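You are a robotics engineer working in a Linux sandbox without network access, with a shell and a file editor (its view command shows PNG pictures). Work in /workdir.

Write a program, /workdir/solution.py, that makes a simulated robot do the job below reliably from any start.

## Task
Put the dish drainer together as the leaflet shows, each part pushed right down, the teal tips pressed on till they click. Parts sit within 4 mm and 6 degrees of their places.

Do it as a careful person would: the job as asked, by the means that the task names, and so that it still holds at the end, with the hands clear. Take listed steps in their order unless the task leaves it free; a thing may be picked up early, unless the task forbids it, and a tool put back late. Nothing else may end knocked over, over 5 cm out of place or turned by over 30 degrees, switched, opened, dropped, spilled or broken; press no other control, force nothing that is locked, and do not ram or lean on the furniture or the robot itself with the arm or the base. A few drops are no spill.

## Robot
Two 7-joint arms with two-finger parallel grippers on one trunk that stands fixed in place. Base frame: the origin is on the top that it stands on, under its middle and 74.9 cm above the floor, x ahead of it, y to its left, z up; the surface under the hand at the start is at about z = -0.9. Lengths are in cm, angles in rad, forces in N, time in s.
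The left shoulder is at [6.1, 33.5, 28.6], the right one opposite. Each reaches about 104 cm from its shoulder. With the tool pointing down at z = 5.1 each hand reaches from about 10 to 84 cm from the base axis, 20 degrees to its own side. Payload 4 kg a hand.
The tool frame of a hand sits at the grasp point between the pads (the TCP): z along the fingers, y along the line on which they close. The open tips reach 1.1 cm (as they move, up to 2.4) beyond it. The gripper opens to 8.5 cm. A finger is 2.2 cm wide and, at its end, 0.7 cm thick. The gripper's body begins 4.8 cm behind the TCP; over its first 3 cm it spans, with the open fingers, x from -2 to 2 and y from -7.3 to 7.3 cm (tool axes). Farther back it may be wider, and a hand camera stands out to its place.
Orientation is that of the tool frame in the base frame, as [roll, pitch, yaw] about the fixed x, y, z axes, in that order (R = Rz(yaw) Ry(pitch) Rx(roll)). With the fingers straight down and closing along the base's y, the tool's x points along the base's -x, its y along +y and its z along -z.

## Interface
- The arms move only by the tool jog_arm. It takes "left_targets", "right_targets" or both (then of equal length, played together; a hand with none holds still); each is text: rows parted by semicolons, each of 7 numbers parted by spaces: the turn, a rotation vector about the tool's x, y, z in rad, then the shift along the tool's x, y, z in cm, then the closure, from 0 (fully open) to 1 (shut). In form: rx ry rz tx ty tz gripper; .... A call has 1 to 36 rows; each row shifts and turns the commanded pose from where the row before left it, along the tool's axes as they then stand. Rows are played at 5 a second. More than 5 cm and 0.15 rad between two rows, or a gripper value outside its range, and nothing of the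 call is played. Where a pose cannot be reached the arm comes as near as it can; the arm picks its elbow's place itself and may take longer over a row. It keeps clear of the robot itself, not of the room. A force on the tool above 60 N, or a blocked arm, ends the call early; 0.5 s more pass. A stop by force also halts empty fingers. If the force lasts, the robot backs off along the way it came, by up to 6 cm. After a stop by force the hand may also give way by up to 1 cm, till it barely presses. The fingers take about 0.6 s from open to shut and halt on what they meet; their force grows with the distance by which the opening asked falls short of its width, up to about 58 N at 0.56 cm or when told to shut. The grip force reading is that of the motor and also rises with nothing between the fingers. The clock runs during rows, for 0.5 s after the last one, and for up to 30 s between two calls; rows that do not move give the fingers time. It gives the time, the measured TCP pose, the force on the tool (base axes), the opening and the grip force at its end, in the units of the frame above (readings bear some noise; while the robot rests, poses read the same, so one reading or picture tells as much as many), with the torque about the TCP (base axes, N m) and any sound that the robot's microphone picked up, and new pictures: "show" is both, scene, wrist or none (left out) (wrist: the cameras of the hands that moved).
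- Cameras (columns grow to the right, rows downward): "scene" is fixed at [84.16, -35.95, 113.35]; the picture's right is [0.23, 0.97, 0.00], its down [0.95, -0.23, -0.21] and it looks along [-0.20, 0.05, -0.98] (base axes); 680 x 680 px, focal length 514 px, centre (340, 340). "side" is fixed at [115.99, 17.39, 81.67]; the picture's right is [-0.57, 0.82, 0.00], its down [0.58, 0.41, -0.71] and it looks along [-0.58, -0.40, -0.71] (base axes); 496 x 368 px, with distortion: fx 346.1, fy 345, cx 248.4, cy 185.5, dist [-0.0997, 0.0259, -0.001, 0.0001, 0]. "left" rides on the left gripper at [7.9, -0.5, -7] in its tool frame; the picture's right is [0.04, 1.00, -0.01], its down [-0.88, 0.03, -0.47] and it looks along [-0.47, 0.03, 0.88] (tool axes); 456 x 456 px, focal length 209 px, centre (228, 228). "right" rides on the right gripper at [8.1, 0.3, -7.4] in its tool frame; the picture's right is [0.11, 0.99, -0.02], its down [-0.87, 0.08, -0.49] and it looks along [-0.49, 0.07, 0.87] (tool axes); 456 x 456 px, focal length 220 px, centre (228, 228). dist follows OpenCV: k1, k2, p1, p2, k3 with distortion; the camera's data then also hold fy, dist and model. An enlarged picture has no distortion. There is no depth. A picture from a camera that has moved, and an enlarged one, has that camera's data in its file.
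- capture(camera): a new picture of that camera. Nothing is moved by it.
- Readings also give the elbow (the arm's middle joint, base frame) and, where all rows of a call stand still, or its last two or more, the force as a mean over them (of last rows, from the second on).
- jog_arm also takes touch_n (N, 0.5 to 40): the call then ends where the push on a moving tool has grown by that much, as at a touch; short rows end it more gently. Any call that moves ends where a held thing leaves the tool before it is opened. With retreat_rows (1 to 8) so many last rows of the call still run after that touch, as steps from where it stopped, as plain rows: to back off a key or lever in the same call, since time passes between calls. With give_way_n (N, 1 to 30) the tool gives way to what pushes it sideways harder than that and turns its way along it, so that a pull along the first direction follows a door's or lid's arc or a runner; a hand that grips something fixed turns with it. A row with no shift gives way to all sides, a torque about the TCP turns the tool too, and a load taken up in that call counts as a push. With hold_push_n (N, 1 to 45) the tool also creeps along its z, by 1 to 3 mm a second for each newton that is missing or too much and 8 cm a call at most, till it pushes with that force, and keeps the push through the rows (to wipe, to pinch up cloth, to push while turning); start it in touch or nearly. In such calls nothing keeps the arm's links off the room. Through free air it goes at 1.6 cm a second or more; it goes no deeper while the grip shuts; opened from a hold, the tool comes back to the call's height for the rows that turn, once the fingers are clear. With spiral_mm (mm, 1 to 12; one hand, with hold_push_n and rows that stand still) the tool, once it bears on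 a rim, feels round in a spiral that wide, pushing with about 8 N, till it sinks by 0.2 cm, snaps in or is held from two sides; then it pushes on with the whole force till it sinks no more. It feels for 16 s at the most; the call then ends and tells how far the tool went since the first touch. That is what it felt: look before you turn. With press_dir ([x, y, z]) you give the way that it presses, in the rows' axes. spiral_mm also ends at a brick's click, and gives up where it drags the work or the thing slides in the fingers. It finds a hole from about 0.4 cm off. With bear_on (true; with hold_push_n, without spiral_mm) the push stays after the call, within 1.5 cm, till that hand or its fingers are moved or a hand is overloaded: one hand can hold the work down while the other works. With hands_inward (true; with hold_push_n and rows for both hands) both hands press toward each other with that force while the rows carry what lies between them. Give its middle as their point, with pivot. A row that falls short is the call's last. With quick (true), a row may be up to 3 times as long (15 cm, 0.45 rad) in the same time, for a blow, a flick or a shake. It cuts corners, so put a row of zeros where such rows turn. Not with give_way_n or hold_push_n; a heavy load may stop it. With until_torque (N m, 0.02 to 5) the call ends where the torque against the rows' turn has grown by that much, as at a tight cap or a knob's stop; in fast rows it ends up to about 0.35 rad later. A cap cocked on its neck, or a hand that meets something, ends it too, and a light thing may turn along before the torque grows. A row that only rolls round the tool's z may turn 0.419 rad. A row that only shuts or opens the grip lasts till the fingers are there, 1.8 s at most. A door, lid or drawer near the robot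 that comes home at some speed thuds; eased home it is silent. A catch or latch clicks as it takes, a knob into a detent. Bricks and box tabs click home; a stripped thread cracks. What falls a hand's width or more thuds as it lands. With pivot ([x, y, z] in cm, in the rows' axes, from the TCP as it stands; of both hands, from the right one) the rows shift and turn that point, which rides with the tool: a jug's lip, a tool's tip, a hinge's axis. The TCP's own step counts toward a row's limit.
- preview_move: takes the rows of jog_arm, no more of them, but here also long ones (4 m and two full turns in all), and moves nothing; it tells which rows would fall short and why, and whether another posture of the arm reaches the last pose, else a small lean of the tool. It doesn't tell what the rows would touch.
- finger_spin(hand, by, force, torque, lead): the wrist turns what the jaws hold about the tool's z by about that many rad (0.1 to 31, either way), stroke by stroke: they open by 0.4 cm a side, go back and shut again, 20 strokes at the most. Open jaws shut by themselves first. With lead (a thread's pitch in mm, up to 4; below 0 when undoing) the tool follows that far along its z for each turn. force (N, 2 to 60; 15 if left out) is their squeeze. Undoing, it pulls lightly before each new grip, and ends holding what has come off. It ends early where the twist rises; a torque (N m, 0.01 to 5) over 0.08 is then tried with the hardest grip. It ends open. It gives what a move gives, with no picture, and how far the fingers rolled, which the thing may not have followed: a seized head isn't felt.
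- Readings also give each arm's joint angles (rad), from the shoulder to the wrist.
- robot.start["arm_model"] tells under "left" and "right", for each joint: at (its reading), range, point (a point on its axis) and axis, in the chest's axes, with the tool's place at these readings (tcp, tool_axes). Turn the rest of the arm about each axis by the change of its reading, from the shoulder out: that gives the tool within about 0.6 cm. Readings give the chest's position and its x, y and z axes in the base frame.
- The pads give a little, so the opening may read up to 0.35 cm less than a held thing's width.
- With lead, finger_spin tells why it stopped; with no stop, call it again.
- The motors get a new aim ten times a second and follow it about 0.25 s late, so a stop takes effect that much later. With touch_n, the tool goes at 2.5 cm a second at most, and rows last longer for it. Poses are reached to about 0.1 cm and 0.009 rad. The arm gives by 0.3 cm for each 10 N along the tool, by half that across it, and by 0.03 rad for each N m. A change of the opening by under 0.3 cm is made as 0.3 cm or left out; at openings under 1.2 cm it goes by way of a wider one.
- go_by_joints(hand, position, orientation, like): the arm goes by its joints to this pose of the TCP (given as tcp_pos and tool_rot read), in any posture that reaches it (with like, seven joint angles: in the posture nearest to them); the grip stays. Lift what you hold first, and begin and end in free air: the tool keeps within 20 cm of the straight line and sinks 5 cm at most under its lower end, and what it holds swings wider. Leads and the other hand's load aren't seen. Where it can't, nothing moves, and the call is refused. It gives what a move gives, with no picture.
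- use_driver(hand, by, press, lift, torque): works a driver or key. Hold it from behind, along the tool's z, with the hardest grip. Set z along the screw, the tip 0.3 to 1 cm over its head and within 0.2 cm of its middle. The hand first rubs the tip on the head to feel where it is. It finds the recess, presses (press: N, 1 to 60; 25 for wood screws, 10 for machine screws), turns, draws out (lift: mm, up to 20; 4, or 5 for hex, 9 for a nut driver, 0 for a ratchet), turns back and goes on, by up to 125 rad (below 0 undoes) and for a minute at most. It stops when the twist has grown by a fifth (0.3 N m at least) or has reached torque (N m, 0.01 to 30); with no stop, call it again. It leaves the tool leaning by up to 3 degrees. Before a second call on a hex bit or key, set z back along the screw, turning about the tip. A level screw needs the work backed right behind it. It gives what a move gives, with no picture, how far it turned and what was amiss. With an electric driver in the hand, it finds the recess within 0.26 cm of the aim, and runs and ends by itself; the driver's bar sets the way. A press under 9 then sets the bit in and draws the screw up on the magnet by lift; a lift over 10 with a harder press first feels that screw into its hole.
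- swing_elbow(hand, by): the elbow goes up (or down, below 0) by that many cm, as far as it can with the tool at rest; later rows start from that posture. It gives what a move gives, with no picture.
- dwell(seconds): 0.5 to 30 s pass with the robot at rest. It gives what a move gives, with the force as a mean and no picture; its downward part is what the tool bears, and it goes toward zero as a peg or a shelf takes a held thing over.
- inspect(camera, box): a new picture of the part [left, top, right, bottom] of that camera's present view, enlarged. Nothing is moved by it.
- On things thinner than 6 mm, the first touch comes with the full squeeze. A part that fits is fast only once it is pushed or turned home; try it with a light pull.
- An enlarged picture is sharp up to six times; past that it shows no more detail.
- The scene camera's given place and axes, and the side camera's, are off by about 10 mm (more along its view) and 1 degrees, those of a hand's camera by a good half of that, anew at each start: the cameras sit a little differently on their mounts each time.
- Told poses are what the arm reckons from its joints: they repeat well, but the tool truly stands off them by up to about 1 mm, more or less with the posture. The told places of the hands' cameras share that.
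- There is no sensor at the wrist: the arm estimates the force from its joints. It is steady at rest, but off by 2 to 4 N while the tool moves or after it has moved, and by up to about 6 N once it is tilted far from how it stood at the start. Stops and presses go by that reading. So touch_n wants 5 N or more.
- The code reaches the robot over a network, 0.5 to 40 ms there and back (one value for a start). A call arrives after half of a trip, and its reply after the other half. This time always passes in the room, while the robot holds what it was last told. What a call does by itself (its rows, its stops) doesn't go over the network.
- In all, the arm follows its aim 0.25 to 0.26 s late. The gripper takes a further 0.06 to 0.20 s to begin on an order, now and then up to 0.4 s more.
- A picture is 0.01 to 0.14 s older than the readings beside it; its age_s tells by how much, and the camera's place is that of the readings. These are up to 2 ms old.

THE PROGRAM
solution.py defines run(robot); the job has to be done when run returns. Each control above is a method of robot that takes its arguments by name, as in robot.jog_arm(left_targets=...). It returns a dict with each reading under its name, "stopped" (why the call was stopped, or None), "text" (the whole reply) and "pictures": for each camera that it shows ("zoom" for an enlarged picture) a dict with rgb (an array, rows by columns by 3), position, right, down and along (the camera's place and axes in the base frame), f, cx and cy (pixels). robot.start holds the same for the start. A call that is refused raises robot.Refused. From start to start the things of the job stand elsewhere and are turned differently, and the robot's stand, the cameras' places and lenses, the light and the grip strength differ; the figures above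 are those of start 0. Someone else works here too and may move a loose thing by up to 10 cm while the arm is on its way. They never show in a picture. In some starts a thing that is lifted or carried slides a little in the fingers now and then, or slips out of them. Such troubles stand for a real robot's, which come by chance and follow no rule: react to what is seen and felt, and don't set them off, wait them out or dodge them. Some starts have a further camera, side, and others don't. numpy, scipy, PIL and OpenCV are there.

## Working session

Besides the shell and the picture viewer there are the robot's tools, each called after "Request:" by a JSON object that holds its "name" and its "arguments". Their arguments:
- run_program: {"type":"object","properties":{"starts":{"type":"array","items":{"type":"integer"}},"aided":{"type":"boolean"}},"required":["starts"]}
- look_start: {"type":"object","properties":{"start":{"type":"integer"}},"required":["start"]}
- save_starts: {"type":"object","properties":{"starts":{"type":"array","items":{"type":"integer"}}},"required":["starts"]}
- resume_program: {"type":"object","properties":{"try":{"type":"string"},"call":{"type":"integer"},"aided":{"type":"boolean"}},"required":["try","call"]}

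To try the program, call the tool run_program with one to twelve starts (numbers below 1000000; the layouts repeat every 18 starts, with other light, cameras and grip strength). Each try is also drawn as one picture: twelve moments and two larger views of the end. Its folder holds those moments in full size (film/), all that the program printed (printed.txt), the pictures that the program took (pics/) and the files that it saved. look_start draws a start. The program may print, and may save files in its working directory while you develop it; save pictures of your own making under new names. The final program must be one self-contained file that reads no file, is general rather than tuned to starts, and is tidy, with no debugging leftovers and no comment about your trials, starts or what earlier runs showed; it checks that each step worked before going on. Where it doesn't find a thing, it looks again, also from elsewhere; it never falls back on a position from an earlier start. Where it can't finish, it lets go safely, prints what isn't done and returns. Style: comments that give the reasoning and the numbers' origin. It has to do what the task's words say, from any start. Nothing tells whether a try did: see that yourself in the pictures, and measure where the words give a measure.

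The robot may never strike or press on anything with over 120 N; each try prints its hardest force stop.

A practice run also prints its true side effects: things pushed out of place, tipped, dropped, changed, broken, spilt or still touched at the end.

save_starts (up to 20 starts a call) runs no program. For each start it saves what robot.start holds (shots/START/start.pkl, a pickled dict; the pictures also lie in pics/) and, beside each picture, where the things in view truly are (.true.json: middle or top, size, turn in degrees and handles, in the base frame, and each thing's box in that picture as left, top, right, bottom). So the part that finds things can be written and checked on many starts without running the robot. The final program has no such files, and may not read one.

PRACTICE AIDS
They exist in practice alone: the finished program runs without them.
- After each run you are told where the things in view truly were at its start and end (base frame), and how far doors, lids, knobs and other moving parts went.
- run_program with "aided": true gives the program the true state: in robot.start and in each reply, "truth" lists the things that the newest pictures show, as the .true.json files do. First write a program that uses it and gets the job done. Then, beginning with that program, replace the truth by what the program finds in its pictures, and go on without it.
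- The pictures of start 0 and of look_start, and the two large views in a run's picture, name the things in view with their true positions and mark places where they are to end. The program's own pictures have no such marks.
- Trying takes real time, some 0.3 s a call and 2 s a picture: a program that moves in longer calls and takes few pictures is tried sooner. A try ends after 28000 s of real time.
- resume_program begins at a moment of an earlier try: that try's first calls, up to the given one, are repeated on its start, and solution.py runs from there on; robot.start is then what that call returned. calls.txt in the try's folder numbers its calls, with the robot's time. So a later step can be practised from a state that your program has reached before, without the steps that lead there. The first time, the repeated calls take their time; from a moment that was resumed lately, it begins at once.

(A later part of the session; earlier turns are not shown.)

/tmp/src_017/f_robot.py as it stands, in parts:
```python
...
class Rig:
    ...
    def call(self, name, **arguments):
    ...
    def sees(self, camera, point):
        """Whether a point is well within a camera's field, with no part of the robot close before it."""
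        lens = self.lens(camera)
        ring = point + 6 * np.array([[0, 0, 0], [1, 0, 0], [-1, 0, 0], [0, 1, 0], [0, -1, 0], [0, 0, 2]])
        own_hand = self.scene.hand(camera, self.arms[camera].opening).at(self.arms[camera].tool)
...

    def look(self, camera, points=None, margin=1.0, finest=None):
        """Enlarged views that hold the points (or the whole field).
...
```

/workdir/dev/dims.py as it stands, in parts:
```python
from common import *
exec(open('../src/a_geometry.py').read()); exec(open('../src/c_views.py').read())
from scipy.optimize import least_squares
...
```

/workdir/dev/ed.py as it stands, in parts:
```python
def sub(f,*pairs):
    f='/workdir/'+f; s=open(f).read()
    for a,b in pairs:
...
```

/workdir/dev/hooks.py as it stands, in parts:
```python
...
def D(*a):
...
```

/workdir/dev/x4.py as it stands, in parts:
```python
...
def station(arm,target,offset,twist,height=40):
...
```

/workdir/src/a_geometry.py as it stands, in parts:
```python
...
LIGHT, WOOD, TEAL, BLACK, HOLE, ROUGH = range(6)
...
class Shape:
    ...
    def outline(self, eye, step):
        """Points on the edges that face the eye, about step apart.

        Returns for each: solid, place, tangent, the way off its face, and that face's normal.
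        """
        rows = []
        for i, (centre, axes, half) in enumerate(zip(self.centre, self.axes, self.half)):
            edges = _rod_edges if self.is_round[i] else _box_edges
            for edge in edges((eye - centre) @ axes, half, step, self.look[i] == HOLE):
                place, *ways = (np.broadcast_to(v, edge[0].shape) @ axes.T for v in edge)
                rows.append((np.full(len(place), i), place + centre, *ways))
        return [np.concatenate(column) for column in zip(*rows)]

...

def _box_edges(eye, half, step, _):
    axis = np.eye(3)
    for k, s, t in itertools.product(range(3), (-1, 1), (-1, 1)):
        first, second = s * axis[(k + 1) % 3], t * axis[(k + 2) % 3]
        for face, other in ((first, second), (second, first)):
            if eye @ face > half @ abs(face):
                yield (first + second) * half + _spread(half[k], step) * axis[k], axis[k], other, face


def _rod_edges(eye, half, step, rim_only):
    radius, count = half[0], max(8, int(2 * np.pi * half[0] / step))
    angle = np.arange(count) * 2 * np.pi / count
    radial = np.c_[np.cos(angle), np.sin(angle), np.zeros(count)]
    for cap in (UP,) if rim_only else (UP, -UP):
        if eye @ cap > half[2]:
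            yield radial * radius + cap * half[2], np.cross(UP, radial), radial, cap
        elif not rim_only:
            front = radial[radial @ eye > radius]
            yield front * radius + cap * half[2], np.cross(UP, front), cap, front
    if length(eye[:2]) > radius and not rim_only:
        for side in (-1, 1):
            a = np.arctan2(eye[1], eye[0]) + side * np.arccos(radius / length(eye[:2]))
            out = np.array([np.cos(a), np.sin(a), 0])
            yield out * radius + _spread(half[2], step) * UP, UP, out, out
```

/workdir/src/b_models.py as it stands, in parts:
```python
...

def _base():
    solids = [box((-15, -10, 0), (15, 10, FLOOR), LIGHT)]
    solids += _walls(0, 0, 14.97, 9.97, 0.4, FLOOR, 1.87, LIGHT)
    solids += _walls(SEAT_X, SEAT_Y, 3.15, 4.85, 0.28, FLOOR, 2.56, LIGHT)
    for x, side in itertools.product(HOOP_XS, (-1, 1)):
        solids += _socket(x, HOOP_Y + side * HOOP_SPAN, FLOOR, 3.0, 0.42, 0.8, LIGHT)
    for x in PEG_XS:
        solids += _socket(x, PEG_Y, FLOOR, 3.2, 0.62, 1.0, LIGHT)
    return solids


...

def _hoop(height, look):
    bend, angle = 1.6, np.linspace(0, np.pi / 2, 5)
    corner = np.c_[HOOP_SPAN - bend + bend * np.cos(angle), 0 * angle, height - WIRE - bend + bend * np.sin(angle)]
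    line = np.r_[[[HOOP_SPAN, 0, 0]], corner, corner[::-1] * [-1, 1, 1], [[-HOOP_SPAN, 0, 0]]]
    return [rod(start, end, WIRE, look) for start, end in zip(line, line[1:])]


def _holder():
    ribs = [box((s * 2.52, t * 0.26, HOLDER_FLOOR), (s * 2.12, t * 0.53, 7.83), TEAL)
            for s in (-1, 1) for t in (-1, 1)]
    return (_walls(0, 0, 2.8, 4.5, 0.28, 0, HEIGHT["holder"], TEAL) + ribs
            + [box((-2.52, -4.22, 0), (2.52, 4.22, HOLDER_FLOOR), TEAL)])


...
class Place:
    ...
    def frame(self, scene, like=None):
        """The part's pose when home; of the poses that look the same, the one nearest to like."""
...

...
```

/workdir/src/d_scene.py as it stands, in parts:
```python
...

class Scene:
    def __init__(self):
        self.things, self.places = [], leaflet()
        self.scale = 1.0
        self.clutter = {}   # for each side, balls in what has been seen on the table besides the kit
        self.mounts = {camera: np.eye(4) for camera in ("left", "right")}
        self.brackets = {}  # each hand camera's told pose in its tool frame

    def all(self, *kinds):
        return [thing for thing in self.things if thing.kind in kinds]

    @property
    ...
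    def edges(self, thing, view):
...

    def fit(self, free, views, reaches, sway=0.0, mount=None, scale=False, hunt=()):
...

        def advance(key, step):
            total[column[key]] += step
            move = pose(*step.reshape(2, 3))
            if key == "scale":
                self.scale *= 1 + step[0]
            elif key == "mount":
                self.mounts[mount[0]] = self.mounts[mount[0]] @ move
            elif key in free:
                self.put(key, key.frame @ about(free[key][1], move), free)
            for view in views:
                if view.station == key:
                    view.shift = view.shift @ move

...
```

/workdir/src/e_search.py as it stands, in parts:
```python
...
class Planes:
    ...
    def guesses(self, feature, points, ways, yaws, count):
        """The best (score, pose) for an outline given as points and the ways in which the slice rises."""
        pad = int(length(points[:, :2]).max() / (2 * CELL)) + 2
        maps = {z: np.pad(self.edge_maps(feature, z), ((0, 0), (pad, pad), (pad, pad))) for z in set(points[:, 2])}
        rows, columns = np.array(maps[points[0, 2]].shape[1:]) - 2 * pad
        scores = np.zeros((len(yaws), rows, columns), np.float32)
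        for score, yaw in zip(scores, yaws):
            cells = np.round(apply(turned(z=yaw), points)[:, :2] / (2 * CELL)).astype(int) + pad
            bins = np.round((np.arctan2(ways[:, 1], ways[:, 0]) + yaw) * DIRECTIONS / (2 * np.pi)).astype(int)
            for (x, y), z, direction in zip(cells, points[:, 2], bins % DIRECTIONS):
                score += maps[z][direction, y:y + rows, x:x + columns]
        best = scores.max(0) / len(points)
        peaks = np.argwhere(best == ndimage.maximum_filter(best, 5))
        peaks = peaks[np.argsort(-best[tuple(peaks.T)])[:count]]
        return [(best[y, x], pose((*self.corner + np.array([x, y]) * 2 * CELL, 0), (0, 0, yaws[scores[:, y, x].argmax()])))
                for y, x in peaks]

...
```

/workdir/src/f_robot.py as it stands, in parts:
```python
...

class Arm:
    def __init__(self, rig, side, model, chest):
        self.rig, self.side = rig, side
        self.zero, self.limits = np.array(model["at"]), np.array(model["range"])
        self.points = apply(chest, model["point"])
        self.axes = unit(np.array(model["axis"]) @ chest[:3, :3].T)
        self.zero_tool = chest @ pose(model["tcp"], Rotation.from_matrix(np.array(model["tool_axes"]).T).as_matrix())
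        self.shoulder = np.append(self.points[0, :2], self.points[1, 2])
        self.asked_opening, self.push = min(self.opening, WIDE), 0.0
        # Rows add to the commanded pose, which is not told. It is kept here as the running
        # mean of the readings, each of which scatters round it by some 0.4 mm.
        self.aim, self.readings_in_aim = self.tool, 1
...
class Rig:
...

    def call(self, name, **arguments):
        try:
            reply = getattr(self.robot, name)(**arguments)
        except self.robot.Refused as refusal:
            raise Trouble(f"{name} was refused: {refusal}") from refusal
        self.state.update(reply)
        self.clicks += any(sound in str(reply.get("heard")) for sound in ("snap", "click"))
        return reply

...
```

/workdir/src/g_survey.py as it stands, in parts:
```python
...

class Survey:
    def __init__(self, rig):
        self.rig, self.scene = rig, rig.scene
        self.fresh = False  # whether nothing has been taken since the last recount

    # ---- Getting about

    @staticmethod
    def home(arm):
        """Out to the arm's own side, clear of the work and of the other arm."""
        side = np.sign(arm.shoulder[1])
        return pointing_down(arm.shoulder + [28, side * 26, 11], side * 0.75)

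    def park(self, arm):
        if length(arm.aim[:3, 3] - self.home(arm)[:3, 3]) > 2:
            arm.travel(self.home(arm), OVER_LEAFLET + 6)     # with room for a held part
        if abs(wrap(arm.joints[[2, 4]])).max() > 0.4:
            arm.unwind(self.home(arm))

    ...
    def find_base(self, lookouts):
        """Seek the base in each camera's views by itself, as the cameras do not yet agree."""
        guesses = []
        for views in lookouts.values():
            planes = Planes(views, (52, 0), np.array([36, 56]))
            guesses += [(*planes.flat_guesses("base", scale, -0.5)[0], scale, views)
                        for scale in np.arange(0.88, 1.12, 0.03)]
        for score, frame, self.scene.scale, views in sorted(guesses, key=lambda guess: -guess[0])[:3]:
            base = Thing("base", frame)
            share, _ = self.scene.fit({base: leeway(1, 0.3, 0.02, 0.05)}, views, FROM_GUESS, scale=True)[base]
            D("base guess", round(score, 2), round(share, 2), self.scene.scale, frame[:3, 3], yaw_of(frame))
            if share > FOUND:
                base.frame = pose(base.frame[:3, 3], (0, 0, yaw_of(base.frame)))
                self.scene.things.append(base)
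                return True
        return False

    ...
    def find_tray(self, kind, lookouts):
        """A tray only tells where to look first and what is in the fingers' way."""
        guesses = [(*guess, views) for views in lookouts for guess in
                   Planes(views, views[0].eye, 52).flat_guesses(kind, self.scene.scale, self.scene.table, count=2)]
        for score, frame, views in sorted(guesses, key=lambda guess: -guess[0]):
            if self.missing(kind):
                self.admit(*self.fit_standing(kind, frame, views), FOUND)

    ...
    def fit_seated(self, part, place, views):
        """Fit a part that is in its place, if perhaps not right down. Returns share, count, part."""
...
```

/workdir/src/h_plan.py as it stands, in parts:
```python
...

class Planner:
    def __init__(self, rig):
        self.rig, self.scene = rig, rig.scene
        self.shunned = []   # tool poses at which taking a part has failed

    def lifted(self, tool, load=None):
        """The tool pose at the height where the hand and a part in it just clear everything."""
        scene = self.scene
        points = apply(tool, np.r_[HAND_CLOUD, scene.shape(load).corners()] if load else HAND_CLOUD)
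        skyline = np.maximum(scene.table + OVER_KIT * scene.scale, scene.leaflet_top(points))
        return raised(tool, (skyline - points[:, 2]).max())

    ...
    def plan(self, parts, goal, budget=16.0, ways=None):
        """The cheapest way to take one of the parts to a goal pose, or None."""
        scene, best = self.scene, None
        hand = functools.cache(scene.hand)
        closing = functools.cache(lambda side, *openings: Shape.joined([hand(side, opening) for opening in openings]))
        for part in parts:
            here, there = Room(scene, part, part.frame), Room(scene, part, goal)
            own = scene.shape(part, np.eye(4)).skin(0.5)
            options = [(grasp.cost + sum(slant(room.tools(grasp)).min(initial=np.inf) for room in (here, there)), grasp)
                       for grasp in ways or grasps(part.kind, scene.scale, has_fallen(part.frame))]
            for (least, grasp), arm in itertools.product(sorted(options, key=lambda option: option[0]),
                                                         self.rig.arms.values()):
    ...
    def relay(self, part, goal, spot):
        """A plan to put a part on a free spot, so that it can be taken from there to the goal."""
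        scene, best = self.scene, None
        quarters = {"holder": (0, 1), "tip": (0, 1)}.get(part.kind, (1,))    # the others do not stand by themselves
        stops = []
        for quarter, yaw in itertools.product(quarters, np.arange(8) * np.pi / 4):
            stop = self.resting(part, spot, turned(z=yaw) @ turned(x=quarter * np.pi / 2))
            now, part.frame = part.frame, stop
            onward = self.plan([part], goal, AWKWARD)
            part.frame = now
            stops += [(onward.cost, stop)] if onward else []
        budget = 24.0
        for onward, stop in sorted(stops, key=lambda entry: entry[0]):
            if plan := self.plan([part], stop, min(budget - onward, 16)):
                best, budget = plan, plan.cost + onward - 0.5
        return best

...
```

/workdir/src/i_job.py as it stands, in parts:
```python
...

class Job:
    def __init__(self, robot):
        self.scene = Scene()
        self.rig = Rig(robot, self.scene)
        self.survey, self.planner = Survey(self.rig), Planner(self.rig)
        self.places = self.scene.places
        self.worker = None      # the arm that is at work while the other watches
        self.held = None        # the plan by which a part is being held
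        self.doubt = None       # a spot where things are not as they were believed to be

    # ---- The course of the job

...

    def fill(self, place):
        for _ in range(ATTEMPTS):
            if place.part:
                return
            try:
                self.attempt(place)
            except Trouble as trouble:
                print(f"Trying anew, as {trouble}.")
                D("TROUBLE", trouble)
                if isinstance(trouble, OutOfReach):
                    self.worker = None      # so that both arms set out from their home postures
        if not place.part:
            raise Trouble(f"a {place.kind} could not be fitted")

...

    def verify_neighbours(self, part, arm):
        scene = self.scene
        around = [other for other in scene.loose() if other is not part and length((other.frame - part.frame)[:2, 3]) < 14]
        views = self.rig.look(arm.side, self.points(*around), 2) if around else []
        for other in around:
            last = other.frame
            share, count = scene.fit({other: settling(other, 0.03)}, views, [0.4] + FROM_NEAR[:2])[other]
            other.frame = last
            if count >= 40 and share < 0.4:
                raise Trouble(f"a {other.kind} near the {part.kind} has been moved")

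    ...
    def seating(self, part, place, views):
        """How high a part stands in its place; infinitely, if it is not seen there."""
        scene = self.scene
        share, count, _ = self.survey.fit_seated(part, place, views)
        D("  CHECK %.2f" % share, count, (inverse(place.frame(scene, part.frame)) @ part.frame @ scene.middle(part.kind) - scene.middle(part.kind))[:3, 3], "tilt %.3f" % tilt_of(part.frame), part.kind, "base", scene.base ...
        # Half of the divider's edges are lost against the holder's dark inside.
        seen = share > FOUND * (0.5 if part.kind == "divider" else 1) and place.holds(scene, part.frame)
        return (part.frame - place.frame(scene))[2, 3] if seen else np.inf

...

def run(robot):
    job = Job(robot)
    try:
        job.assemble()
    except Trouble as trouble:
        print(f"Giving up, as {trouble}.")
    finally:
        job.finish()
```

```bash
cd /workdir/dev && cat > lint.py <<'E'
import ast,subprocess
src=subprocess.run("cat /workdir/src/[0a-z]_*.py | grep -v '^\\s*D('",shell=True,capture_output=True,text=True).stdout; t=ast.parse(src)
names=[n.id for n in ast.walk(t) if isinstance(n,ast.Name) and isinstance(n.ctx,ast.Load)]+[n.attr for n in ast.walk(t) if isinstance(n,ast.Attribute) and isinstance(n.ctx,ast.Load)]
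for f in ast.walk(t):
    if isinstance(f,(ast.FunctionDef,ast.ClassDef)):
        if f.name not in names+['run'] and not f.name.startswith('__'): print('unused def',f.name)
        if not ast.get_docstring(f) and (f.end_lineno-f.lineno>4) and f.name!='__init__': print('nodoc',f.name,f.end_lineno-f.lineno)
    if isinstance(f,ast.FunctionDef):
        st={n.id for n in ast.walk(f) if isinstance(n,ast.Name) and isinstance(n.ctx,ast.Store)}|{a.arg for a in f.args.args}; ld={n.id for n in ast.walk(f) if isinstance(n,ast.Name) and isinstance(n.ctx,ast.Load)}
        if st-ld-{'_','self'}: print('unused in',f.name,st-ld-{'_','self'})
for n in t.body:
    if isinstance(n,ast.Assign):
        for x in ast.walk(n.targets[0]):
            if isinstance(x,ast.Name) and x.id not in names: print('unused const',x.id)
for n in ast.walk(t):
    if isinstance(n,ast.Attribute) and isinstance(n.ctx,ast.Store) and n.attr not in names: print('unused attr',n.attr)
for l in src.split('\n'):
    if len(l)>120: print(l)
E
python3 - <<'E'
from ed import *
sub('src/a_geometry.py',
('def _box_edges(eye, half, step, _):\n','def _box_edges(eye, half, step):\n    """Each edge of a box, once for each of its faces that the eye sees."""\n'),
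('def _rod_edges(eye, half, step, rim_only):\n','def _rod_edges(eye, half, step, rim_only):\n    """The rims of a cylinder that the eye sees, and the two lines along which its side turns away."""\n'),
('''            edges = _rod_edges if self.is_round[i] else _box_edges
            for edge in edges((eye - centre) @ axes, half, step, self.look[i] == HOLE):
''','''            solid = (eye - centre) @ axes, half, step
            for edge in _rod_edges(*solid, self.look[i] == HOLE) if self.is_round[i] else _box_edges(*solid):
'''))
sub('src/b_models.py',('def _base():\n','def _base():\n    """A slab with a rim, the holder\'s frame, and the sockets for hoops and pegs."""\n'),
('def _hoop(height, look):\n','def _hoop(height, look):\n    """A wire arch in the x-z plane, its bends made of four straight pieces each."""\n'),
('def _holder():\n','def _holder():\n    """An open box, with a pair of ribs in each long wall to guide the divider."""\n'))
sub('src/d_scene.py',('class Scene:\n','class Scene:\n    """The things found so far, the kit\'s scale and the cameras\' calibration."""\n\n'),
('        def advance(key, step):\n','        def advance(key, step):\n            """Apply a step to one of the unknowns: the scale, a mount, a thing or a station."""\n'))
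sub('src/e_search.py',('''                score += maps[z][direction, y:y + rows, x:x + columns]''','''                scores[i] += maps[z][direction, y:y + rows, x:x + columns]'''),
('for score, yaw in zip(scores, yaws):','for i, yaw in enumerate(yaws):'))
sub('src/f_robot.py',('class Arm:\n','class Arm:\n    """One arm: what it can reach, and its moves, given as poses in the base frame."""\n\n'),
('    def call(self, name, **arguments):\n','    def call(self, name, **arguments):\n        """Use one of the robot\'s controls, and note what it reports."""\n'))
sub('src/g_survey.py',('class Survey:\n','class Survey:\n    """Takes the cameras round the table to fill the scene and to keep it true."""\n\n'),
('    def park(self, arm):\n','    def park(self, arm):\n        """Send an arm home, and undo any twist that its joints have gathered."""\n'),
('for score, frame, self.scene.scale, views in sorted','for _, frame, self.scene.scale, views in sorted'),('D("base guess", round(score, 2), ','D("base guess", '),
('        for score, frame, views in sorted(guesses','        for _, frame, views in sorted(guesses'))
sub('src/h_plan.py',('class Planner:\n','class Planner:\n    """Weighs the ways to move a part. Costs add up; 0 is an upright hand with room to spare."""\n\n'),
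('''        scene, best = self.scene, None
        quarters''','''        quarters'''),('        budget = 24.0\n','        best, budget = None, 24.0\n'))
sub('src/i_job.py',('class Job:\n','class Job:\n    """The assembly, from the first look to the last."""\n\n'),
('    def fill(self, place):\n','    def fill(self, place):\n        """Keep at a place, through mishaps, until its part is at home."""\n'),
('    def verify_neighbours(self, part, arm):\n','    def verify_neighbours(self, part, arm):\n        """See that the parts among which the hand is to go down still stand where the plan took them to be."""\n'),
('''        share, count, _ = self.survey.fit_seated(part, place, views)
        D("  CHECK %.2f" % share, count, ''','''        share = self.survey.fit_seated(part, place, views)[0]
        D("  CHECK %.2f" % share, 0, '''),
('def run(robot):\n','def run(robot):\n    """Do the job; however it ends, leave the hands empty and clear, and tell what is not done."""\n'))
E
python3 lint.py
```

```text
        return [(best[y, x], pose((*self.corner + np.array([x, y]) * 2 * CELL, 0), (0, 0, yaws[scores[:, y, x].argmax()])))
            return ndimage.map_coordinates(grid, cells.T, order=1, cval=-1).mean(0) - 0.015 * (middles[:, 2] - scene.table)
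                    length(points[i][:, None] - points[k]).min(1).max() > (2.5 if kind == "holder" else 1.3) for k in rivals):
            count = next((i for i, joints in enumerate(self.postures(poses)) if i > 5 and self.sag(joints) > 7), len(poses))
        return bool(lens.holds(lens.project(ring), 10).all() and (own_hand.cast(lens.eye, unit(ring - lens.eye))[0] < 0).all())
        _, seen = max((planes.flat_guesses("base", scene.scale, scene.table + step, yaws)[0] for step in (-1.5, 0, 1.5)),
        arm = next(arm for arm in self.rig.nearest(middle) if all(thing.hand != arm.side for thing in self.scene.things))
            flat = Thing(kind, part.frame @ about(middle, turned(*unit(np.cross(face, up)) * np.arccos(min(face @ up, 1)))))
HAND_CLOUD = np.array([*itertools.product((-4, 4), (-4, 4), range(-35, -6, 7)), *itertools.product((9.5,), (-2, 2), (-7, -13)),
                       *itertools.product((0,), (-5, 5), (1.1,)), *itertools.product((0,), (-7.3, 7.3), (-4,)), *FINGER_TIPS])
        failures = sum(length(apply(other, FINGER_TIPS) - apply(tool, FINGER_TIPS)).max() < 0.8 for other in self.shunned)
                         for gap, risk in ((0.8, 0), (0.5, 0.5), (0.3, 2)) for opening in [min(grasp.width + 2 * gap, WIDE)]
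                    best = Plan(budget, part, arm, grasp, opening, inverse(part.frame) @ pick, inverse(goal) @ put, goal)
        plans = (self.plan([part], self.resting(part, spot, turned(z=yaw) @ part.frame)) for yaw in np.arange(4) * np.pi / 2)
        around = [other for other in scene.loose() if other is not part and length((other.frame - part.frame)[:2, 3]) < 14]
            free = {host: leeway(0.2, 0.05, 0.02, 0.02), scene.base: leeway(0.3, 0.05, 1e-4, 0.01), part: play(0.2, 0.06)}
```

```bash
cd /workdir && python3 dev/lint.py | cut -c1-200 | head -30 && wc -l src/*.py && cat dev/build.sh
```

```text
        return [(best[y, x], pose((*self.corner + np.array([x, y]) * 2 * CELL, 0), (0, 0, yaws[scores[:, y, x].argmax()])))
            return ndimage.map_coordinates(grid, cells.T, order=1, cval=-1).mean(0) - 0.015 * (middles[:, 2] - scene.table)
                    length(points[i][:, None] - points[k]).min(1).max() > (2.5 if kind == "holder" else 1.3) for k in rivals):
            count = next((i for i, joints in enumerate(self.postures(poses)) if i > 5 and self.sag(joints) > 7), len(poses))
        return bool(lens.holds(lens.project(ring), 10).all() and (own_hand.cast(lens.eye, unit(ring - lens.eye))[0] < 0).all())
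        _, seen = max((planes.flat_guesses("base", scene.scale, scene.table + step, yaws)[0] for step in (-1.5, 0, 1.5)),
        arm = next(arm for arm in self.rig.nearest(middle) if all(thing.hand != arm.side for thing in self.scene.things))
            flat = Thing(kind, part.frame @ about(middle, turned(*unit(np.cross(face, up)) * np.arccos(min(face @ up, 1)))))
HAND_CLOUD = np.array([*itertools.product((-4, 4), (-4, 4), range(-35, -6, 7)), *itertools.product((9.5,), (-2, 2), (-7, -13)),
                       *itertools.product((0,), (-5, 5), (1.1,)), *itertools.product((0,), (-7.3, 7.3), (-4,)), *FINGER_TIPS])
        failures = sum(length(apply(other, FINGER_TIPS) - apply(tool, FINGER_TIPS)).max() < 0.8 for other in self.shunned)
                         for gap, risk in ((0.8, 0), (0.5, 0.5), (0.3, 2)) for opening in [min(grasp.width + 2 * gap, WIDE)]
                    best = Plan(budget, part, arm, grasp, opening, inverse(part.frame) @ pick, inverse(goal) @ put, goal)
        plans = (self.plan([part], self.resting(part, spot, turned(z=yaw) @ part.frame)) for yaw in np.arange(4) * np.pi / 2)
        around = [other for other in scene.loose() if other is not part and length((other.frame - part.frame)[:2, 3]) < 14]
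            free = {host: leeway(0.2, 0.05, 0.02, 0.02), scene.base: leeway(0.3, 0.05, 1e-4, 0.01), part: play(0.2, 0.06)}
    16 src/0_about.py
   208 src/a_geometry.py
   171 src/b_models.py
   139 src/c_views.py
   222 src/d_scene.py
   168 src/e_search.py
   357 src/f_robot.py
   341 src/g_survey.py
   261 src/h_plan.py
   465 src/i_job.py
  2348 total
#!/bin/bash
# build.sh [extra main]  -> solution.py with dev hooks ; build.sh final -> clean
cd /workdir
if [ "$1" = final ]; then cat src/[0a-z]_*.py | grep -v '^\s*D(' > solution.py
else cat src/[0a-z]_*.py $1 dev/hooks.py > solution.py; fi
python3 -c "import ast;ast.parse(open('solution.py').read())"
```

```bash
cd /workdir && cat src/0_about.py src/a_geometry.py src/b_models.py src/c_views.py
```

```text
"""Put the dish drainer together as its leaflet shows: onto the base go three low hoops, three
tall hoops, the cutlery holder with its divider, four pegs, and a tip on each peg.

The sockets leave the parts less than a millimetre of play, and the cameras' told poses are off
by several. So the program rests on one measuring tool, a model of the kit fitted to the edges
in enlarged pictures from the hand cameras:

  Survey    finds the base, calibrates both cameras on it, and finds the parts, upright or fallen.
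  Planner   chooses the part, the arm and the grasp that suit both where a part is and where it goes.
  Job       has one arm work while the other watches. A held part and its place are measured in the
            same pictures; the part is pushed home, and counts only once it is seen to be there.

Whatever does not go as planned raises Trouble. The hands then lift clear, the table is searched
anew, and the work goes on from what is found.
"""

import collections
import functools
import itertools

import cv2
import numpy as np
from scipy import ndimage
from scipy.spatial.transform import Rotation

# --------------------------------------------------------------------------
# Geometry. Lengths are in cm, angles in rad; a pose is a 4 x 4 matrix.
# --------------------------------------------------------------------------

UP = np.array([0.0, 0.0, 1.0])


def pose(place=(0, 0, 0), turn=(0, 0, 0)):
    """A pose from a place and a rotation vector or matrix."""
    out = np.eye(4)
    turn = np.asarray(turn, float)
    out[:3, :3] = turn if turn.ndim == 2 else cv2.Rodrigues(turn)[0]
    out[:3, 3] = place
    return out


def turned(x=0.0, y=0.0, z=0.0):
    return pose(turn=(x, y, z))


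def raised(frame, by):
    return pose((0, 0, by)) @ frame


def about(pivot, move):
    """A move that is given in the axes of a pivot pose."""
    return pivot @ move @ inverse(pivot)


def inverse(frame):
    return pose(-frame[:3, :3].T @ frame[:3, 3], frame[:3, :3].T)


def apply(frame, points):
    return np.asarray(points, float) @ frame[:3, :3].T + frame[:3, 3]


def turn_of(frame):
    return Rotation.from_matrix(frame[:3, :3]).as_rotvec()


def yaw_of(frame):
    return np.arctan2(frame[1, 0], frame[0, 0])


def tilt_of(frame):
    return np.arccos(np.clip(frame[2, 2], -1, 1))


def wrap(angle):
    return (angle + np.pi) % (2 * np.pi) - np.pi


def length(vectors):
    return np.linalg.norm(vectors, axis=-1)


def unit(vectors):
    return vectors / np.maximum(length(vectors), 1e-9)[..., None]


# How a solid looks. A HOLE is only a dark disc in the solid listed before it;
# a ROUGH solid hides and obstructs, but its edges are too inexact to be fitted.
LIGHT, WOOD, TEAL, BLACK, HOLE, ROUGH = range(6)
TYPICAL_RGB = np.array([(200, 195, 190), (170, 115, 70), (35, 95, 85), (40, 40, 40), (20, 20, 20), (40, 40, 40)])


def box(low, high, look):
    low, high = np.array(low, float), np.array(high, float)
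    return (low + high) / 2, np.eye(3), abs(high - low) / 2, False, look


def rod(start, end, radius, look, half_width=None):
    """A cylinder between two points; with half_width, a bar that wide in x."""
    start, end = np.array(start, float), np.array(end, float)
    z = unit(end - start)
    y = unit(np.cross(z, [1, 0, 0] if abs(z[0]) < 0.9 else [0, 1, 0]))
    half = np.array([half_width or radius, radius, length(end - start) / 2])
    return (start + end) / 2, np.array([np.cross(y, z), y, z]).T, half, half_width is None, look


class Shape:
    """A union of boxes and cylinders."""

    def __init__(self, centre, axes, half, is_round, look):
        self.centre, self.axes, self.half = centre, axes, half
        self.is_round, self.look = is_round, look

    @classmethod
    def of(cls, solids):
        return cls(*(np.array(column) for column in zip(*solids)))

    @classmethod
    def joined(cls, shapes):
        return cls(*(np.concatenate([getattr(s, name) for s in shapes])
                     for name in ("centre", "axes", "half", "is_round", "look")))

    def __len__(self):
        return len(self.look)

    def at(self, frame, scale=1.0):
        return Shape(apply(frame, self.centre * scale), frame[:3, :3] @ self.axes,
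                     self.half * scale, self.is_round, self.look)

    def distance(self, points):
        """Signed distance of each point from the shape."""
        local = (points[None] - self.centre[:, None]) @ self.axes
        over = abs(local) - self.half[:, None]
        r = self.is_round
        over[r, :, 0] = np.hypot(local[r, :, 0], local[r, :, 1]) - self.half[r, :1]
        over[r, :, 1] = -np.inf
        return (length(np.maximum(over, 0)) + np.minimum(over.max(-1), 0)).min(0)

    def corners(self):
        signs = np.array(list(itertools.product((-1, 1), repeat=3)))
        return (self.centre[:, None] + (signs * self.half[:, None]) @ self.axes.transpose(0, 2, 1)).reshape(-1, 3)

    def cast(self, eye, rays):
        """For unit rays from one eye: the first solid met (or -1) and how far off."""
        offset = self.centre - eye
        near = (offset ** 2).sum(1)[:, None] - (offset @ rays.T) ** 2 < (self.half ** 2).sum(1)[:, None]
        solid, ray = np.nonzero(near & (self.look != HOLE)[:, None])
        start = -np.einsum("ni,nij->nj", offset, self.axes)[solid]
        way = np.einsum("ni,nij->nj", rays[ray], self.axes[solid]) + 1e-12
        half, r = self.half[solid], self.is_round[solid]
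        enter = (-np.sign(way) * half - start) / way
        leave = (np.sign(way) * half - start) / way
        a = (way[r, :2] ** 2).sum(1)
        b = (way[r, :2] * start[r, :2]).sum(1)
        square = b * b - a * ((start[r, :2] ** 2).sum(1) - half[r, 0] ** 2)
        root = np.sign(square) * np.sqrt(abs(square))  # a miss gives an empty span
        enter[r, :2], leave[r, :2] = ((-b - root) / a)[:, None], ((-b + root) / a)[:, None]
        enter, leave = enter.max(1), leave.min(1)
        hit = (enter < leave) & (enter > 0.5)  # a camera does not see its own housing
        depth = np.full((len(self), len(rays)), np.inf)
        depth[solid[hit], ray[hit]] = enter[hit]
        return np.where(np.isfinite(depth.min(0)), depth.argmin(0), -1), depth.min(0)

    def outline(self, eye, step):
        """Points on the edges that face the eye, about step apart.

        Returns for each: solid, place, tangent, the way off its face, and that face's normal.
        """
        rows = []
        for i, (centre, axes, half) in enumerate(zip(self.centre, self.axes, self.half)):
            solid = (eye - centre) @ axes, half, step
            for edge in _rod_edges(*solid, self.look[i] == HOLE) if self.is_round[i] else _box_edges(*solid):
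                place, *ways = (np.broadcast_to(v, edge[0].shape) @ axes.T for v in edge)
                rows.append((np.full(len(place), i), place + centre, *ways))
        return [np.concatenate(column) for column in zip(*rows)]

    def skin(self, step):
        """Balls (x, y, z, radius), about step apart, that stand for the shape's surface."""
        balls = []
        for i in np.nonzero(self.look != HOLE)[0]:
            half = self.half[i]
            slender = self.is_round[i] and half[0] < half[2] + 0.1
            radius = half[0] if slender else min(half.min(), step / 2)
            inner = np.maximum(half - radius, 0)
            grid = np.array(list(itertools.product(
                *(np.linspace(-h, h, 1 + int(np.ceil(2 * h / step))) for h in inner))))
            grid = grid[(abs(grid) >= inner - 1e-9).any(1)]
            if self.is_round[i]:    # squares become circles
                grid[:, :2] *= (abs(grid[:, :2]).max(1) / (length(grid[:, :2]) + 1e-9))[:, None]
            balls.append(np.c_[grid @ self.axes[i].T + self.centre[i], np.full(len(grid), radius)])
        return np.concatenate(balls)


def _spread(half, step):
    count = max(1, int(2 * half / step))
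    return ((np.arange(count) + 0.5) / count * 2 - 1)[:, None] * half


def _box_edges(eye, half, step):
    """Each edge of a box, once for each of its faces that the eye sees."""
    axis = np.eye(3)
    for k, s, t in itertools.product(range(3), (-1, 1), (-1, 1)):
        first, second = s * axis[(k + 1) % 3], t * axis[(k + 2) % 3]
        for face, other in ((first, second), (second, first)):
            if eye @ face > half @ abs(face):
                yield (first + second) * half + _spread(half[k], step) * axis[k], axis[k], other, face


def _rod_edges(eye, half, step, rim_only):
    """The rims of a cylinder that the eye sees, and the two lines along which its side turns away."""
    radius, count = half[0], max(8, int(2 * np.pi * half[0] / step))
    angle = np.arange(count) * 2 * np.pi / count
    radial = np.c_[np.cos(angle), np.sin(angle), np.zeros(count)]
    for cap in (UP,) if rim_only else (UP, -UP):
        if eye @ cap > half[2]:
            yield radial * radius + cap * half[2], np.cross(UP, radial), radial, cap
        elif not rim_only:
            front = radial[radial @ eye > radius]
            yield front * radius + cap * half[2], np.cross(UP, front), cap, front
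    if length(eye[:2]) > radius and not rim_only:
        for side in (-1, 1):
            a = np.arctan2(eye[1], eye[0]) + side * np.arccos(radius / length(eye[:2]))
            out = np.array([np.cos(a), np.sin(a), 0])
            yield out * radius + _spread(half[2], step) * UP, UP, out, out


# --------------------------------------------------------------------------
# The kit and the hand. The measures were taken from enlarged pictures and are
# given for a base 30 cm long; the whole kit shares one scale, found at run time.
# Each thing's origin is in the middle of its foot, with z up.
# --------------------------------------------------------------------------

FLOOR = 1.4                                         # the base's inner floor, which all parts stand on
HOOP_XS = [-12.8 + 2.8 * i for i in range(6)]       # its six pairs of hoop sockets
HOOP_Y, HOOP_SPAN, WIRE = 3.0, 4.0, 0.4             # their middle line, half span and the wire's radius
PEG_XS, PEG_Y = [-12.0 + 5.5 * i for i in range(4)], -6.6
SEAT_X, SEAT_Y = 10.0, 3.0                          # the frame that takes the holder
HOLDER_FLOOR, PEG_SHOULDER, TRAY_FLOOR = 0.4, 8.5, 0.5
HEIGHT = {"low hoop": 6.9, "tall hoop": 10.4, "holder": 8.5, "divider": 10.55, "peg": 9.35, "tip": 1.8}

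KIT = {"holder": 1, "tall hoop": 3, "low hoop": 3, "divider": 1, "peg": 4, "tip": 4}    # most telling first
TRAYS = ("hoop tray", "peg tray")
FLAT_KINDS = ("base", *TRAYS)
TEAL_KINDS = ("holder", "low hoop", "tip")
ROUND_KINDS = ("peg", "tip")


def _socket(x, y, foot, top, bore, outer, look):
    """A sleeve; its dark bore begins under a chamfer 1.2 mm deep."""
    return [rod((x, y, foot), (x, y, top), outer, look), rod((x, y, foot), (x, y, top - 0.12), bore, HOLE)]


def _walls(x, y, half_x, half_y, thick, foot, top, look):
    return [wall for s in (-1, 1) for wall in (
        box((x - half_x, y + s * half_y, foot), (x + half_x, y + s * (half_y - thick), top), look),
        box((x + s * half_x, y - half_y + thick, foot), (x + s * (half_x - thick), y + half_y - thick, top), look))]


def _base():
    """A slab with a rim, the holder's frame, and the sockets for hoops and pegs."""
    solids = [box((-15, -10, 0), (15, 10, FLOOR), LIGHT)]
    solids += _walls(0, 0, 14.97, 9.97, 0.4, FLOOR, 1.87, LIGHT)
    solids += _walls(SEAT_X, SEAT_Y, 3.15, 4.85, 0.28, FLOOR, 2.56, LIGHT)
    for x, side in itertools.product(HOOP_XS, (-1, 1)):
        solids += _socket(x, HOOP_Y + side * HOOP_SPAN, FLOOR, 3.0, 0.42, 0.8, LIGHT)
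    for x in PEG_XS:
        solids += _socket(x, PEG_Y, FLOOR, 3.2, 0.62, 1.0, LIGHT)
    return solids


def _tray():
    return [box((-10.4, -11.2, 0), (10.4, 11.2, TRAY_FLOOR), WOOD), *_walls(0, 0, 10.6, 11.37, 0.47, 0, 1.42, WOOD)]


def _hoop_tray():
    return _tray() + [solid for x in (-6.22, 0, 6.22) for y in (-9.32, -1.32, 1.32, 9.32)
                      for solid in _socket(x, y, TRAY_FLOOR, 2.2, 0.4, 0.8, WOOD)]


def _peg_tray():
    stand = _walls(5.53, -7.0, 3.05, 0.67, 0.42, TRAY_FLOOR, 2.35, WOOD)
    return _tray() + stand + [solid for y in (-7.5, -2.5, 2.5, 7.5)
                              for solid in _socket(-7.03, y, TRAY_FLOOR, 2.15, 0.62, 1.02, WOOD)]


def _hoop(height, look):
    """A wire arch in the x-z plane, its bends made of four straight pieces each."""
    bend, angle = 1.6, np.linspace(0, np.pi / 2, 5)
    corner = np.c_[HOOP_SPAN - bend + bend * np.cos(angle), 0 * angle, height - WIRE - bend + bend * np.sin(angle)]
    line = np.r_[[[HOOP_SPAN, 0, 0]], corner, corner[::-1] * [-1, 1, 1], [[-HOOP_SPAN, 0, 0]]]
    return [rod(start, end, WIRE, look) for start, end in zip(line, line[1:])]


def _holder():
    """An open box, with a pair of ribs in each long wall to guide the divider."""
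    ribs = [box((s * 2.52, t * 0.26, HOLDER_FLOOR), (s * 2.12, t * 0.53, 7.83), TEAL)
            for s in (-1, 1) for t in (-1, 1)]
    return (_walls(0, 0, 2.8, 4.5, 0.28, 0, HEIGHT["holder"], TEAL) + ribs
            + [box((-2.52, -4.22, 0), (2.52, 4.22, HOLDER_FLOOR), TEAL)])


SHAPES = {kind: Shape.of(solids) for kind, solids in {
    "base": _base(),
    "hoop tray": _hoop_tray(),
    "peg tray": _peg_tray(),
    "low hoop": _hoop(HEIGHT["low hoop"], TEAL),
    "tall hoop": _hoop(HEIGHT["tall hoop"], BLACK),
    "holder": _holder(),
    "divider": [box((-2.45, -0.2, 0), (2.45, 0.2, 8.2), BLACK),
                box((-1.37, -0.2, 8.2), (1.37, 0.2, HEIGHT["divider"]), BLACK)],
    "peg": [rod((0, 0, 0), (0, 0, PEG_SHOULDER), 0.6, BLACK),
            rod((0, 0, PEG_SHOULDER), (0, 0, HEIGHT["peg"]), 0.39, BLACK)],
    "tip": [rod((0, 0, 0), (0, 0, 1.4), 0.85, TEAL), rod((0, 0, 0.85), (0, 0, 0.05), 0.45, HOLE),
            rod((0, 0, 1.4), (0, 0, HEIGHT["tip"]), 0.5, TEAL)],
    # The wide open finger tips in the tool frame: black rubber on a grey plate.
    "pads": [box((-1.1, s * inner, -2.64), (1.1, s * outer, 1.11), look)
             for s in (-1, 1) for inner, outer, look in ((4.265, 4.465, BLACK), (4.465, 5.0, LIGHT))],
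}.items()}


def finger_reach(opening):
    """How far the finger tips stand beyond the TCP: they swing on links 5.75 cm long."""
    return np.sqrt(5.75 ** 2 - (opening / 2 - 0.57) ** 2) - 3.3


def hand_shape(opening, camera):
    """Gripper, cameras and wrist in the tool frame; camera is the hand camera's pose in it."""
    pad, tip = opening / 2, finger_reach(opening)
    swing = np.arcsin(3.7 / 5.75) - np.arcsin((pad - 0.57) / 5.75)
    knuckle = np.array([0, pad + 0.75, tip - 4.45])
    outer = knuckle + [0, 1.8, -0.65]
    crank = apply(pose((0, 3.06, -8.35), (swing, 0, 0)), [0, 3.15, -0.41])
    solids = []
    for s in (np.array([1, 1, 1]), np.array([1, -1, 1])):
        solids += [box(s * [-1.1, pad, tip - 3.75], s * [1.1, pad + 0.8, tip], ROUGH),
                   box(s * [-0.8, pad + 0.5, tip - 4.4], s * [0.8, pad + 1.45, tip - 0.6], ROUGH),
                   rod(s * [0, 1.32, -7.75], s * (knuckle + [0, 0, 0.5]), 0.65, ROUGH, 1.95),
                   rod(s * knuckle, s * (outer + [0, 0.5, -0.2]), 0.65, ROUGH, 1.5),
                   rod(s * outer, s * (crank + 0.12 * (crank - outer)), 0.65, ROUGH, 1.6)]
    housing = apply(camera, [[0, 0, -0.2], [0, 0, -3.2]])
    return Shape.of(solids + [
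        box((-1.6, -2.8, -8.5), (1.6, 2.8, -4.8), ROUGH),           # palm
        rod((0, 0, -8.3), (0, 0, -31), 3.9, ROUGH),                 # body and wrist
        rod(*housing, 1.6, ROUGH, 1.6),
        rod(housing[1], (3, 0, -11), 0.8, ROUGH),                   # the camera's bracket
        box((3, -4.8, -15.8), (8.2, 4.8, -12), ROUGH),              # sensor head above it
        box((-5.7, -2.5, -10.5), (-3, 2.5, -6.4), ROUGH)])          # box on the far side


class Thing:
    """A part of the kit, the base or a tray, where it is believed to be."""

    def __init__(self, kind, frame):
        self.kind, self.frame = kind, frame
        self.hand = None    # while a hand holds it, frame is relative to that hand's tool
        self.place = None   # the Place it sits in, once it is fitted


class Place:
    """Where a part belongs: on the base, or on the part in another place. It goes in by depth."""

    def __init__(self, kind, spot, yaw, depth, on=None):
        self.kind, self.spot, self.yaw, self.depth, self.on = kind, np.array(spot), yaw, depth, on
        self.part, self.tried, self.tamped = None, False, False

    def host(self, scene):
        return self.on.part if self.on else scene.base

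    def frame(self, scene, like=None):
        """The part's pose when home; of the poses that look the same, the one nearest to like."""
        frame = self.host(scene).frame @ pose(self.spot * scene.scale, (0, 0, self.yaw))
        if like is None:
            return frame
        off = yaw_of(inverse(frame) @ like)
        return frame @ turned(z=off if self.kind in ROUND_KINDS else np.pi * round(off / np.pi))

    def holds(self, scene, frame, askew=0.2):
        """Whether a part at this pose is in this place or on its mouth."""
        off = inverse(self.frame(scene, frame)) @ frame
        return (length(off[:2, 3]) < 0.5 and -0.5 < off[2, 3] < self.depth * scene.scale + 0.3
                and length(turn_of(off)) < askew)


def leaflet():
    """The places in the order of the leaflet's steps 2 to 7 (step 1 is the base itself).

    The hoops are fitted from the holder's end outward, which leaves one side of each free.
    """
    hoops = [Place("low hoop" if i >= 3 else "tall hoop", (HOOP_XS[i], HOOP_Y, FLOOR), np.pi / 2, 1.6)
             for i in (5, 4, 3, 2, 1, 0)]
    holder = Place("holder", (SEAT_X, SEAT_Y, FLOOR), 0, 1.16)
    divider = Place("divider", (0, 0, HOLDER_FLOOR), 0, 7.43, holder)
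    pegs = [Place("peg", (x, PEG_Y, FLOOR), 0, 1.8) for x in PEG_XS]
    tips = [Place("tip", (0, 0, PEG_SHOULDER), 0, 0.85, peg) for peg in pegs]
    return [*hoops, holder, divider, *pegs, *tips]


# --------------------------------------------------------------------------
# Pictures, and fitting a shape to the edges in them.
# --------------------------------------------------------------------------

class View:
    """A picture with its camera.

    mounts maps each camera to the correction of its told pose. All views share it, so a
    better calibration also improves the pictures taken before.
    """

    def __init__(self, picture, camera, mounts, tools, robot):
        self.rgb = cv2.GaussianBlur(np.asarray(picture["rgb"], np.float32), (0, 0), 0.8)
        self.grain = np.median(abs(self.rgb[:, 3:] - self.rgb[:, :-3]))     # most of a picture is plain
        axes = np.array([picture["right"], picture["down"], picture["along"]], float).T
        self.told = pose(picture["position"], Rotation.from_matrix(axes).as_matrix())
        self.f, self.middle = picture["f"], np.array([picture["cx"], picture["cy"]], float)
        self.camera, self.mounts = camera, mounts
        self.tools, self.robot = tools, robot   # the tools' poses and the robot's shape at that time
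        self.station = None     # pictures taken from one spot share it, and a small shift of their own
        self.shift = np.eye(4)

    @property
    def frame(self):
        return self.told @ self.mounts[self.camera] @ self.shift

    @property
    def eye(self):
        return self.frame[:3, 3]

    def project(self, points):
        """Array coordinates (column, row) of points; a pixel's middle is at +0.5."""
        local = apply(inverse(self.frame), points)
        return local[..., :2] / np.maximum(local[..., 2:], 1e-3) * self.f + self.middle - 0.5

    def rays(self, pixels):
        flat = (pixels + 0.5 - self.middle) / self.f
        return unit(np.c_[flat, np.ones(len(flat))] @ self.frame[:3, :3].T)

    def pixel_at(self, points):
        """What a pixel spans at these points, in cm."""
        return np.median(length(points - self.eye)) / self.f

    def holds(self, pixels, margin=0):
        return ((pixels >= margin) & (pixels <= np.array(self.rgb.shape[1::-1]) - 1 - margin)).all(-1)

    def sample(self, pixels):
        """The colours at a 2-D array of pixels."""
        return cv2.remap(self.rgb, pixels.astype(np.float32), None, cv2.INTER_LINEAR, borderMode=cv2.BORDER_REPLICATE)

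    def log_rgb(self):
        """Log colours, in which shade is only an offset; NaN where the robot is in the way."""
        rows, columns = self.rgb.shape[:2]
        grid = (np.indices((60, 60)).reshape(2, -1).T[:, ::-1] + 0.5) * [columns / 60, rows / 60]
        hidden = (self.robot.cast(self.eye, self.rays(grid))[0] >= 0).reshape(60, 60)
        hidden = cv2.resize(ndimage.binary_dilation(hidden).astype(np.uint8), (columns, rows))
        return np.where(hidden[..., None], np.float32("nan"), np.log(self.rgb + 10))


def _edge_mixes():
    """For each pair of looks, the mix of colours in which they differ most, and which way."""
    change = np.log(TYPICAL_RGB[None] / TYPICAL_RGB[:, None]) - [0, 1e-3, 0]
    mix = np.eye(3)[abs(change).argmax(-1)]
    # Teal in shade is darker than black in the light, so these two are told apart by hue.
    mix[TEAL, BLACK] = mix[BLACK, TEAL] = (-1, 1, 0)
    return mix, np.sign((mix * change).sum(-1))


EDGE_MIX, EDGE_SIGN = _edge_mixes()


class Edges:
    """The edges of a placed shape that should show from an eye, and where a view does show them."""

    def __init__(self, shape, others, eye, step, view=None):
        solid, place, tangent, off_face, normal = shape.outline(eye, step)
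        keep = (shape.look[solid] != ROUGH) & (view.holds(view.project(place), 5) if view else True)
        # The points of an edge that is seen nearly end on crowd together, so they are thinned out.
        spread = np.minimum(2 * length(np.cross(tangent, unit(place - eye))), 1)
        keep &= np.diff(np.floor(np.cumsum(spread) + 0.5), prepend=0) > 0
        solid, place, tangent, off_face, normal = (a[keep] for a in (solid, place, tangent, off_face, normal))
        out = unit(np.cross(tangent, place - eye))
        out *= np.sign((out * off_face).sum(1))[:, None]

        # A ray just inside an edge tells whether it is in sight, one just outside what lies behind it.
        scene = Shape.joined([shape, *others])
        inner, _ = scene.cast(eye, unit(place - 0.03 * out - eye))
        past = unit(place + 0.06 * out - eye)
        outer, depth = scene.cast(eye, past)
        look, behind = shape.look[solid], np.where(outer < 0, LIGHT, scene.look[outer])
        seen = inner == solid - (look == HOLE)
        drop = place[:, 2] - (eye[2] + np.minimum(depth, 1e4) * past[:, 2])
        free = (depth > length(place - eye) - 0.1) & (behind != ROUGH)
        # Within one colour only the rim of an upward face shows, as the light comes from above.
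        rim = (look == behind) & (normal[:, 2] > 0.99) & (drop > 0.02) & (look != BLACK)
        keep = seen & ((look == HOLE) | rim | (free & (look != behind) & (look != LIGHT)))

        self.mix, self.sign = EDGE_MIX[look[keep], behind[keep]], EDGE_SIGN[look[keep], behind[keep]]
        self.place, self.tangent, self.out = place[keep], tangent[keep], out[keep]
        self.view, self.rim = view, rim[keep]
        self.faint = np.where(self.rim, 0.04, 0.10)[:, None]    # the contrast that counts as half clear

    def __len__(self):
        return len(self.place)

    def slope(self, frame):
        """How far each edge moves outward per unit shift along, and turn about, a frame's axes."""
        return np.c_[self.out @ frame[:3, :3], np.cross(self.place - frame[:3, 3], self.out) @ frame[:3, :3]]

    def scan(self, reach):
        """Contrast across each edge, out to reach cm either way. Returns offsets and contrasts."""
        view = self.view
        at = view.project(self.place)
        along = unit(view.project(self.place + 0.01 * self.tangent) - at)
        across = (view.project(self.place + 0.01 * self.out) - at) / 0.01
        across -= (across * along).sum(1)[:, None] * along
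        pitch = 0.7 / np.median(length(across))  # cm for 0.7 px
        count = int(reach / pitch) + 4
        offsets = np.arange(-count, count + 1) * pitch
        line = at[:, None] + offsets[:, None] * across[:, None]
        profile = sum(view.sample(line + k * along[:, None]) for k in (-2, 0, 2)) / 3
        profile = np.einsum("npc,nc->np", profile, self.mix)
        rise = (profile[:, 4:] - profile[:, :-4]) * self.sign[:, None] - view.grain
        # Contrast relative to the brightness nearby, so that shade and sun count alike.
        level = ndimage.maximum_filter1d(abs(profile), 15, axis=1)[:, 2:-2] + 15
        return offsets[2:-2], rise / level * view.holds(line[:, 2:-2], 2)

    def measure(self, reach):
        """How far out each edge truly lies (cm), and how clear it is (0 to 1)."""
        offsets, contrast = self.scan(reach)
        left, here, right = contrast[:, :-2], contrast[:, 1:-1], contrast[:, 2:]
        clear = np.where((here > left) & (here >= right) & (here > self.faint / 2), here / (abs(here) + self.faint), 0)
        best = (clear * np.exp(-(offsets[1:-1] / max(reach, offsets[-2])) ** 2)).argmax(1)
        left, here, right, clear = (a[np.arange(len(best)), best] for a in (left, here, right, clear))
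        between = 0.5 * (right - left) / np.maximum(2 * here - left - right, 1e-6)
        return offsets[1 + best] + np.clip(between, -1, 1) * (offsets[1] - offsets[0]), clear
```

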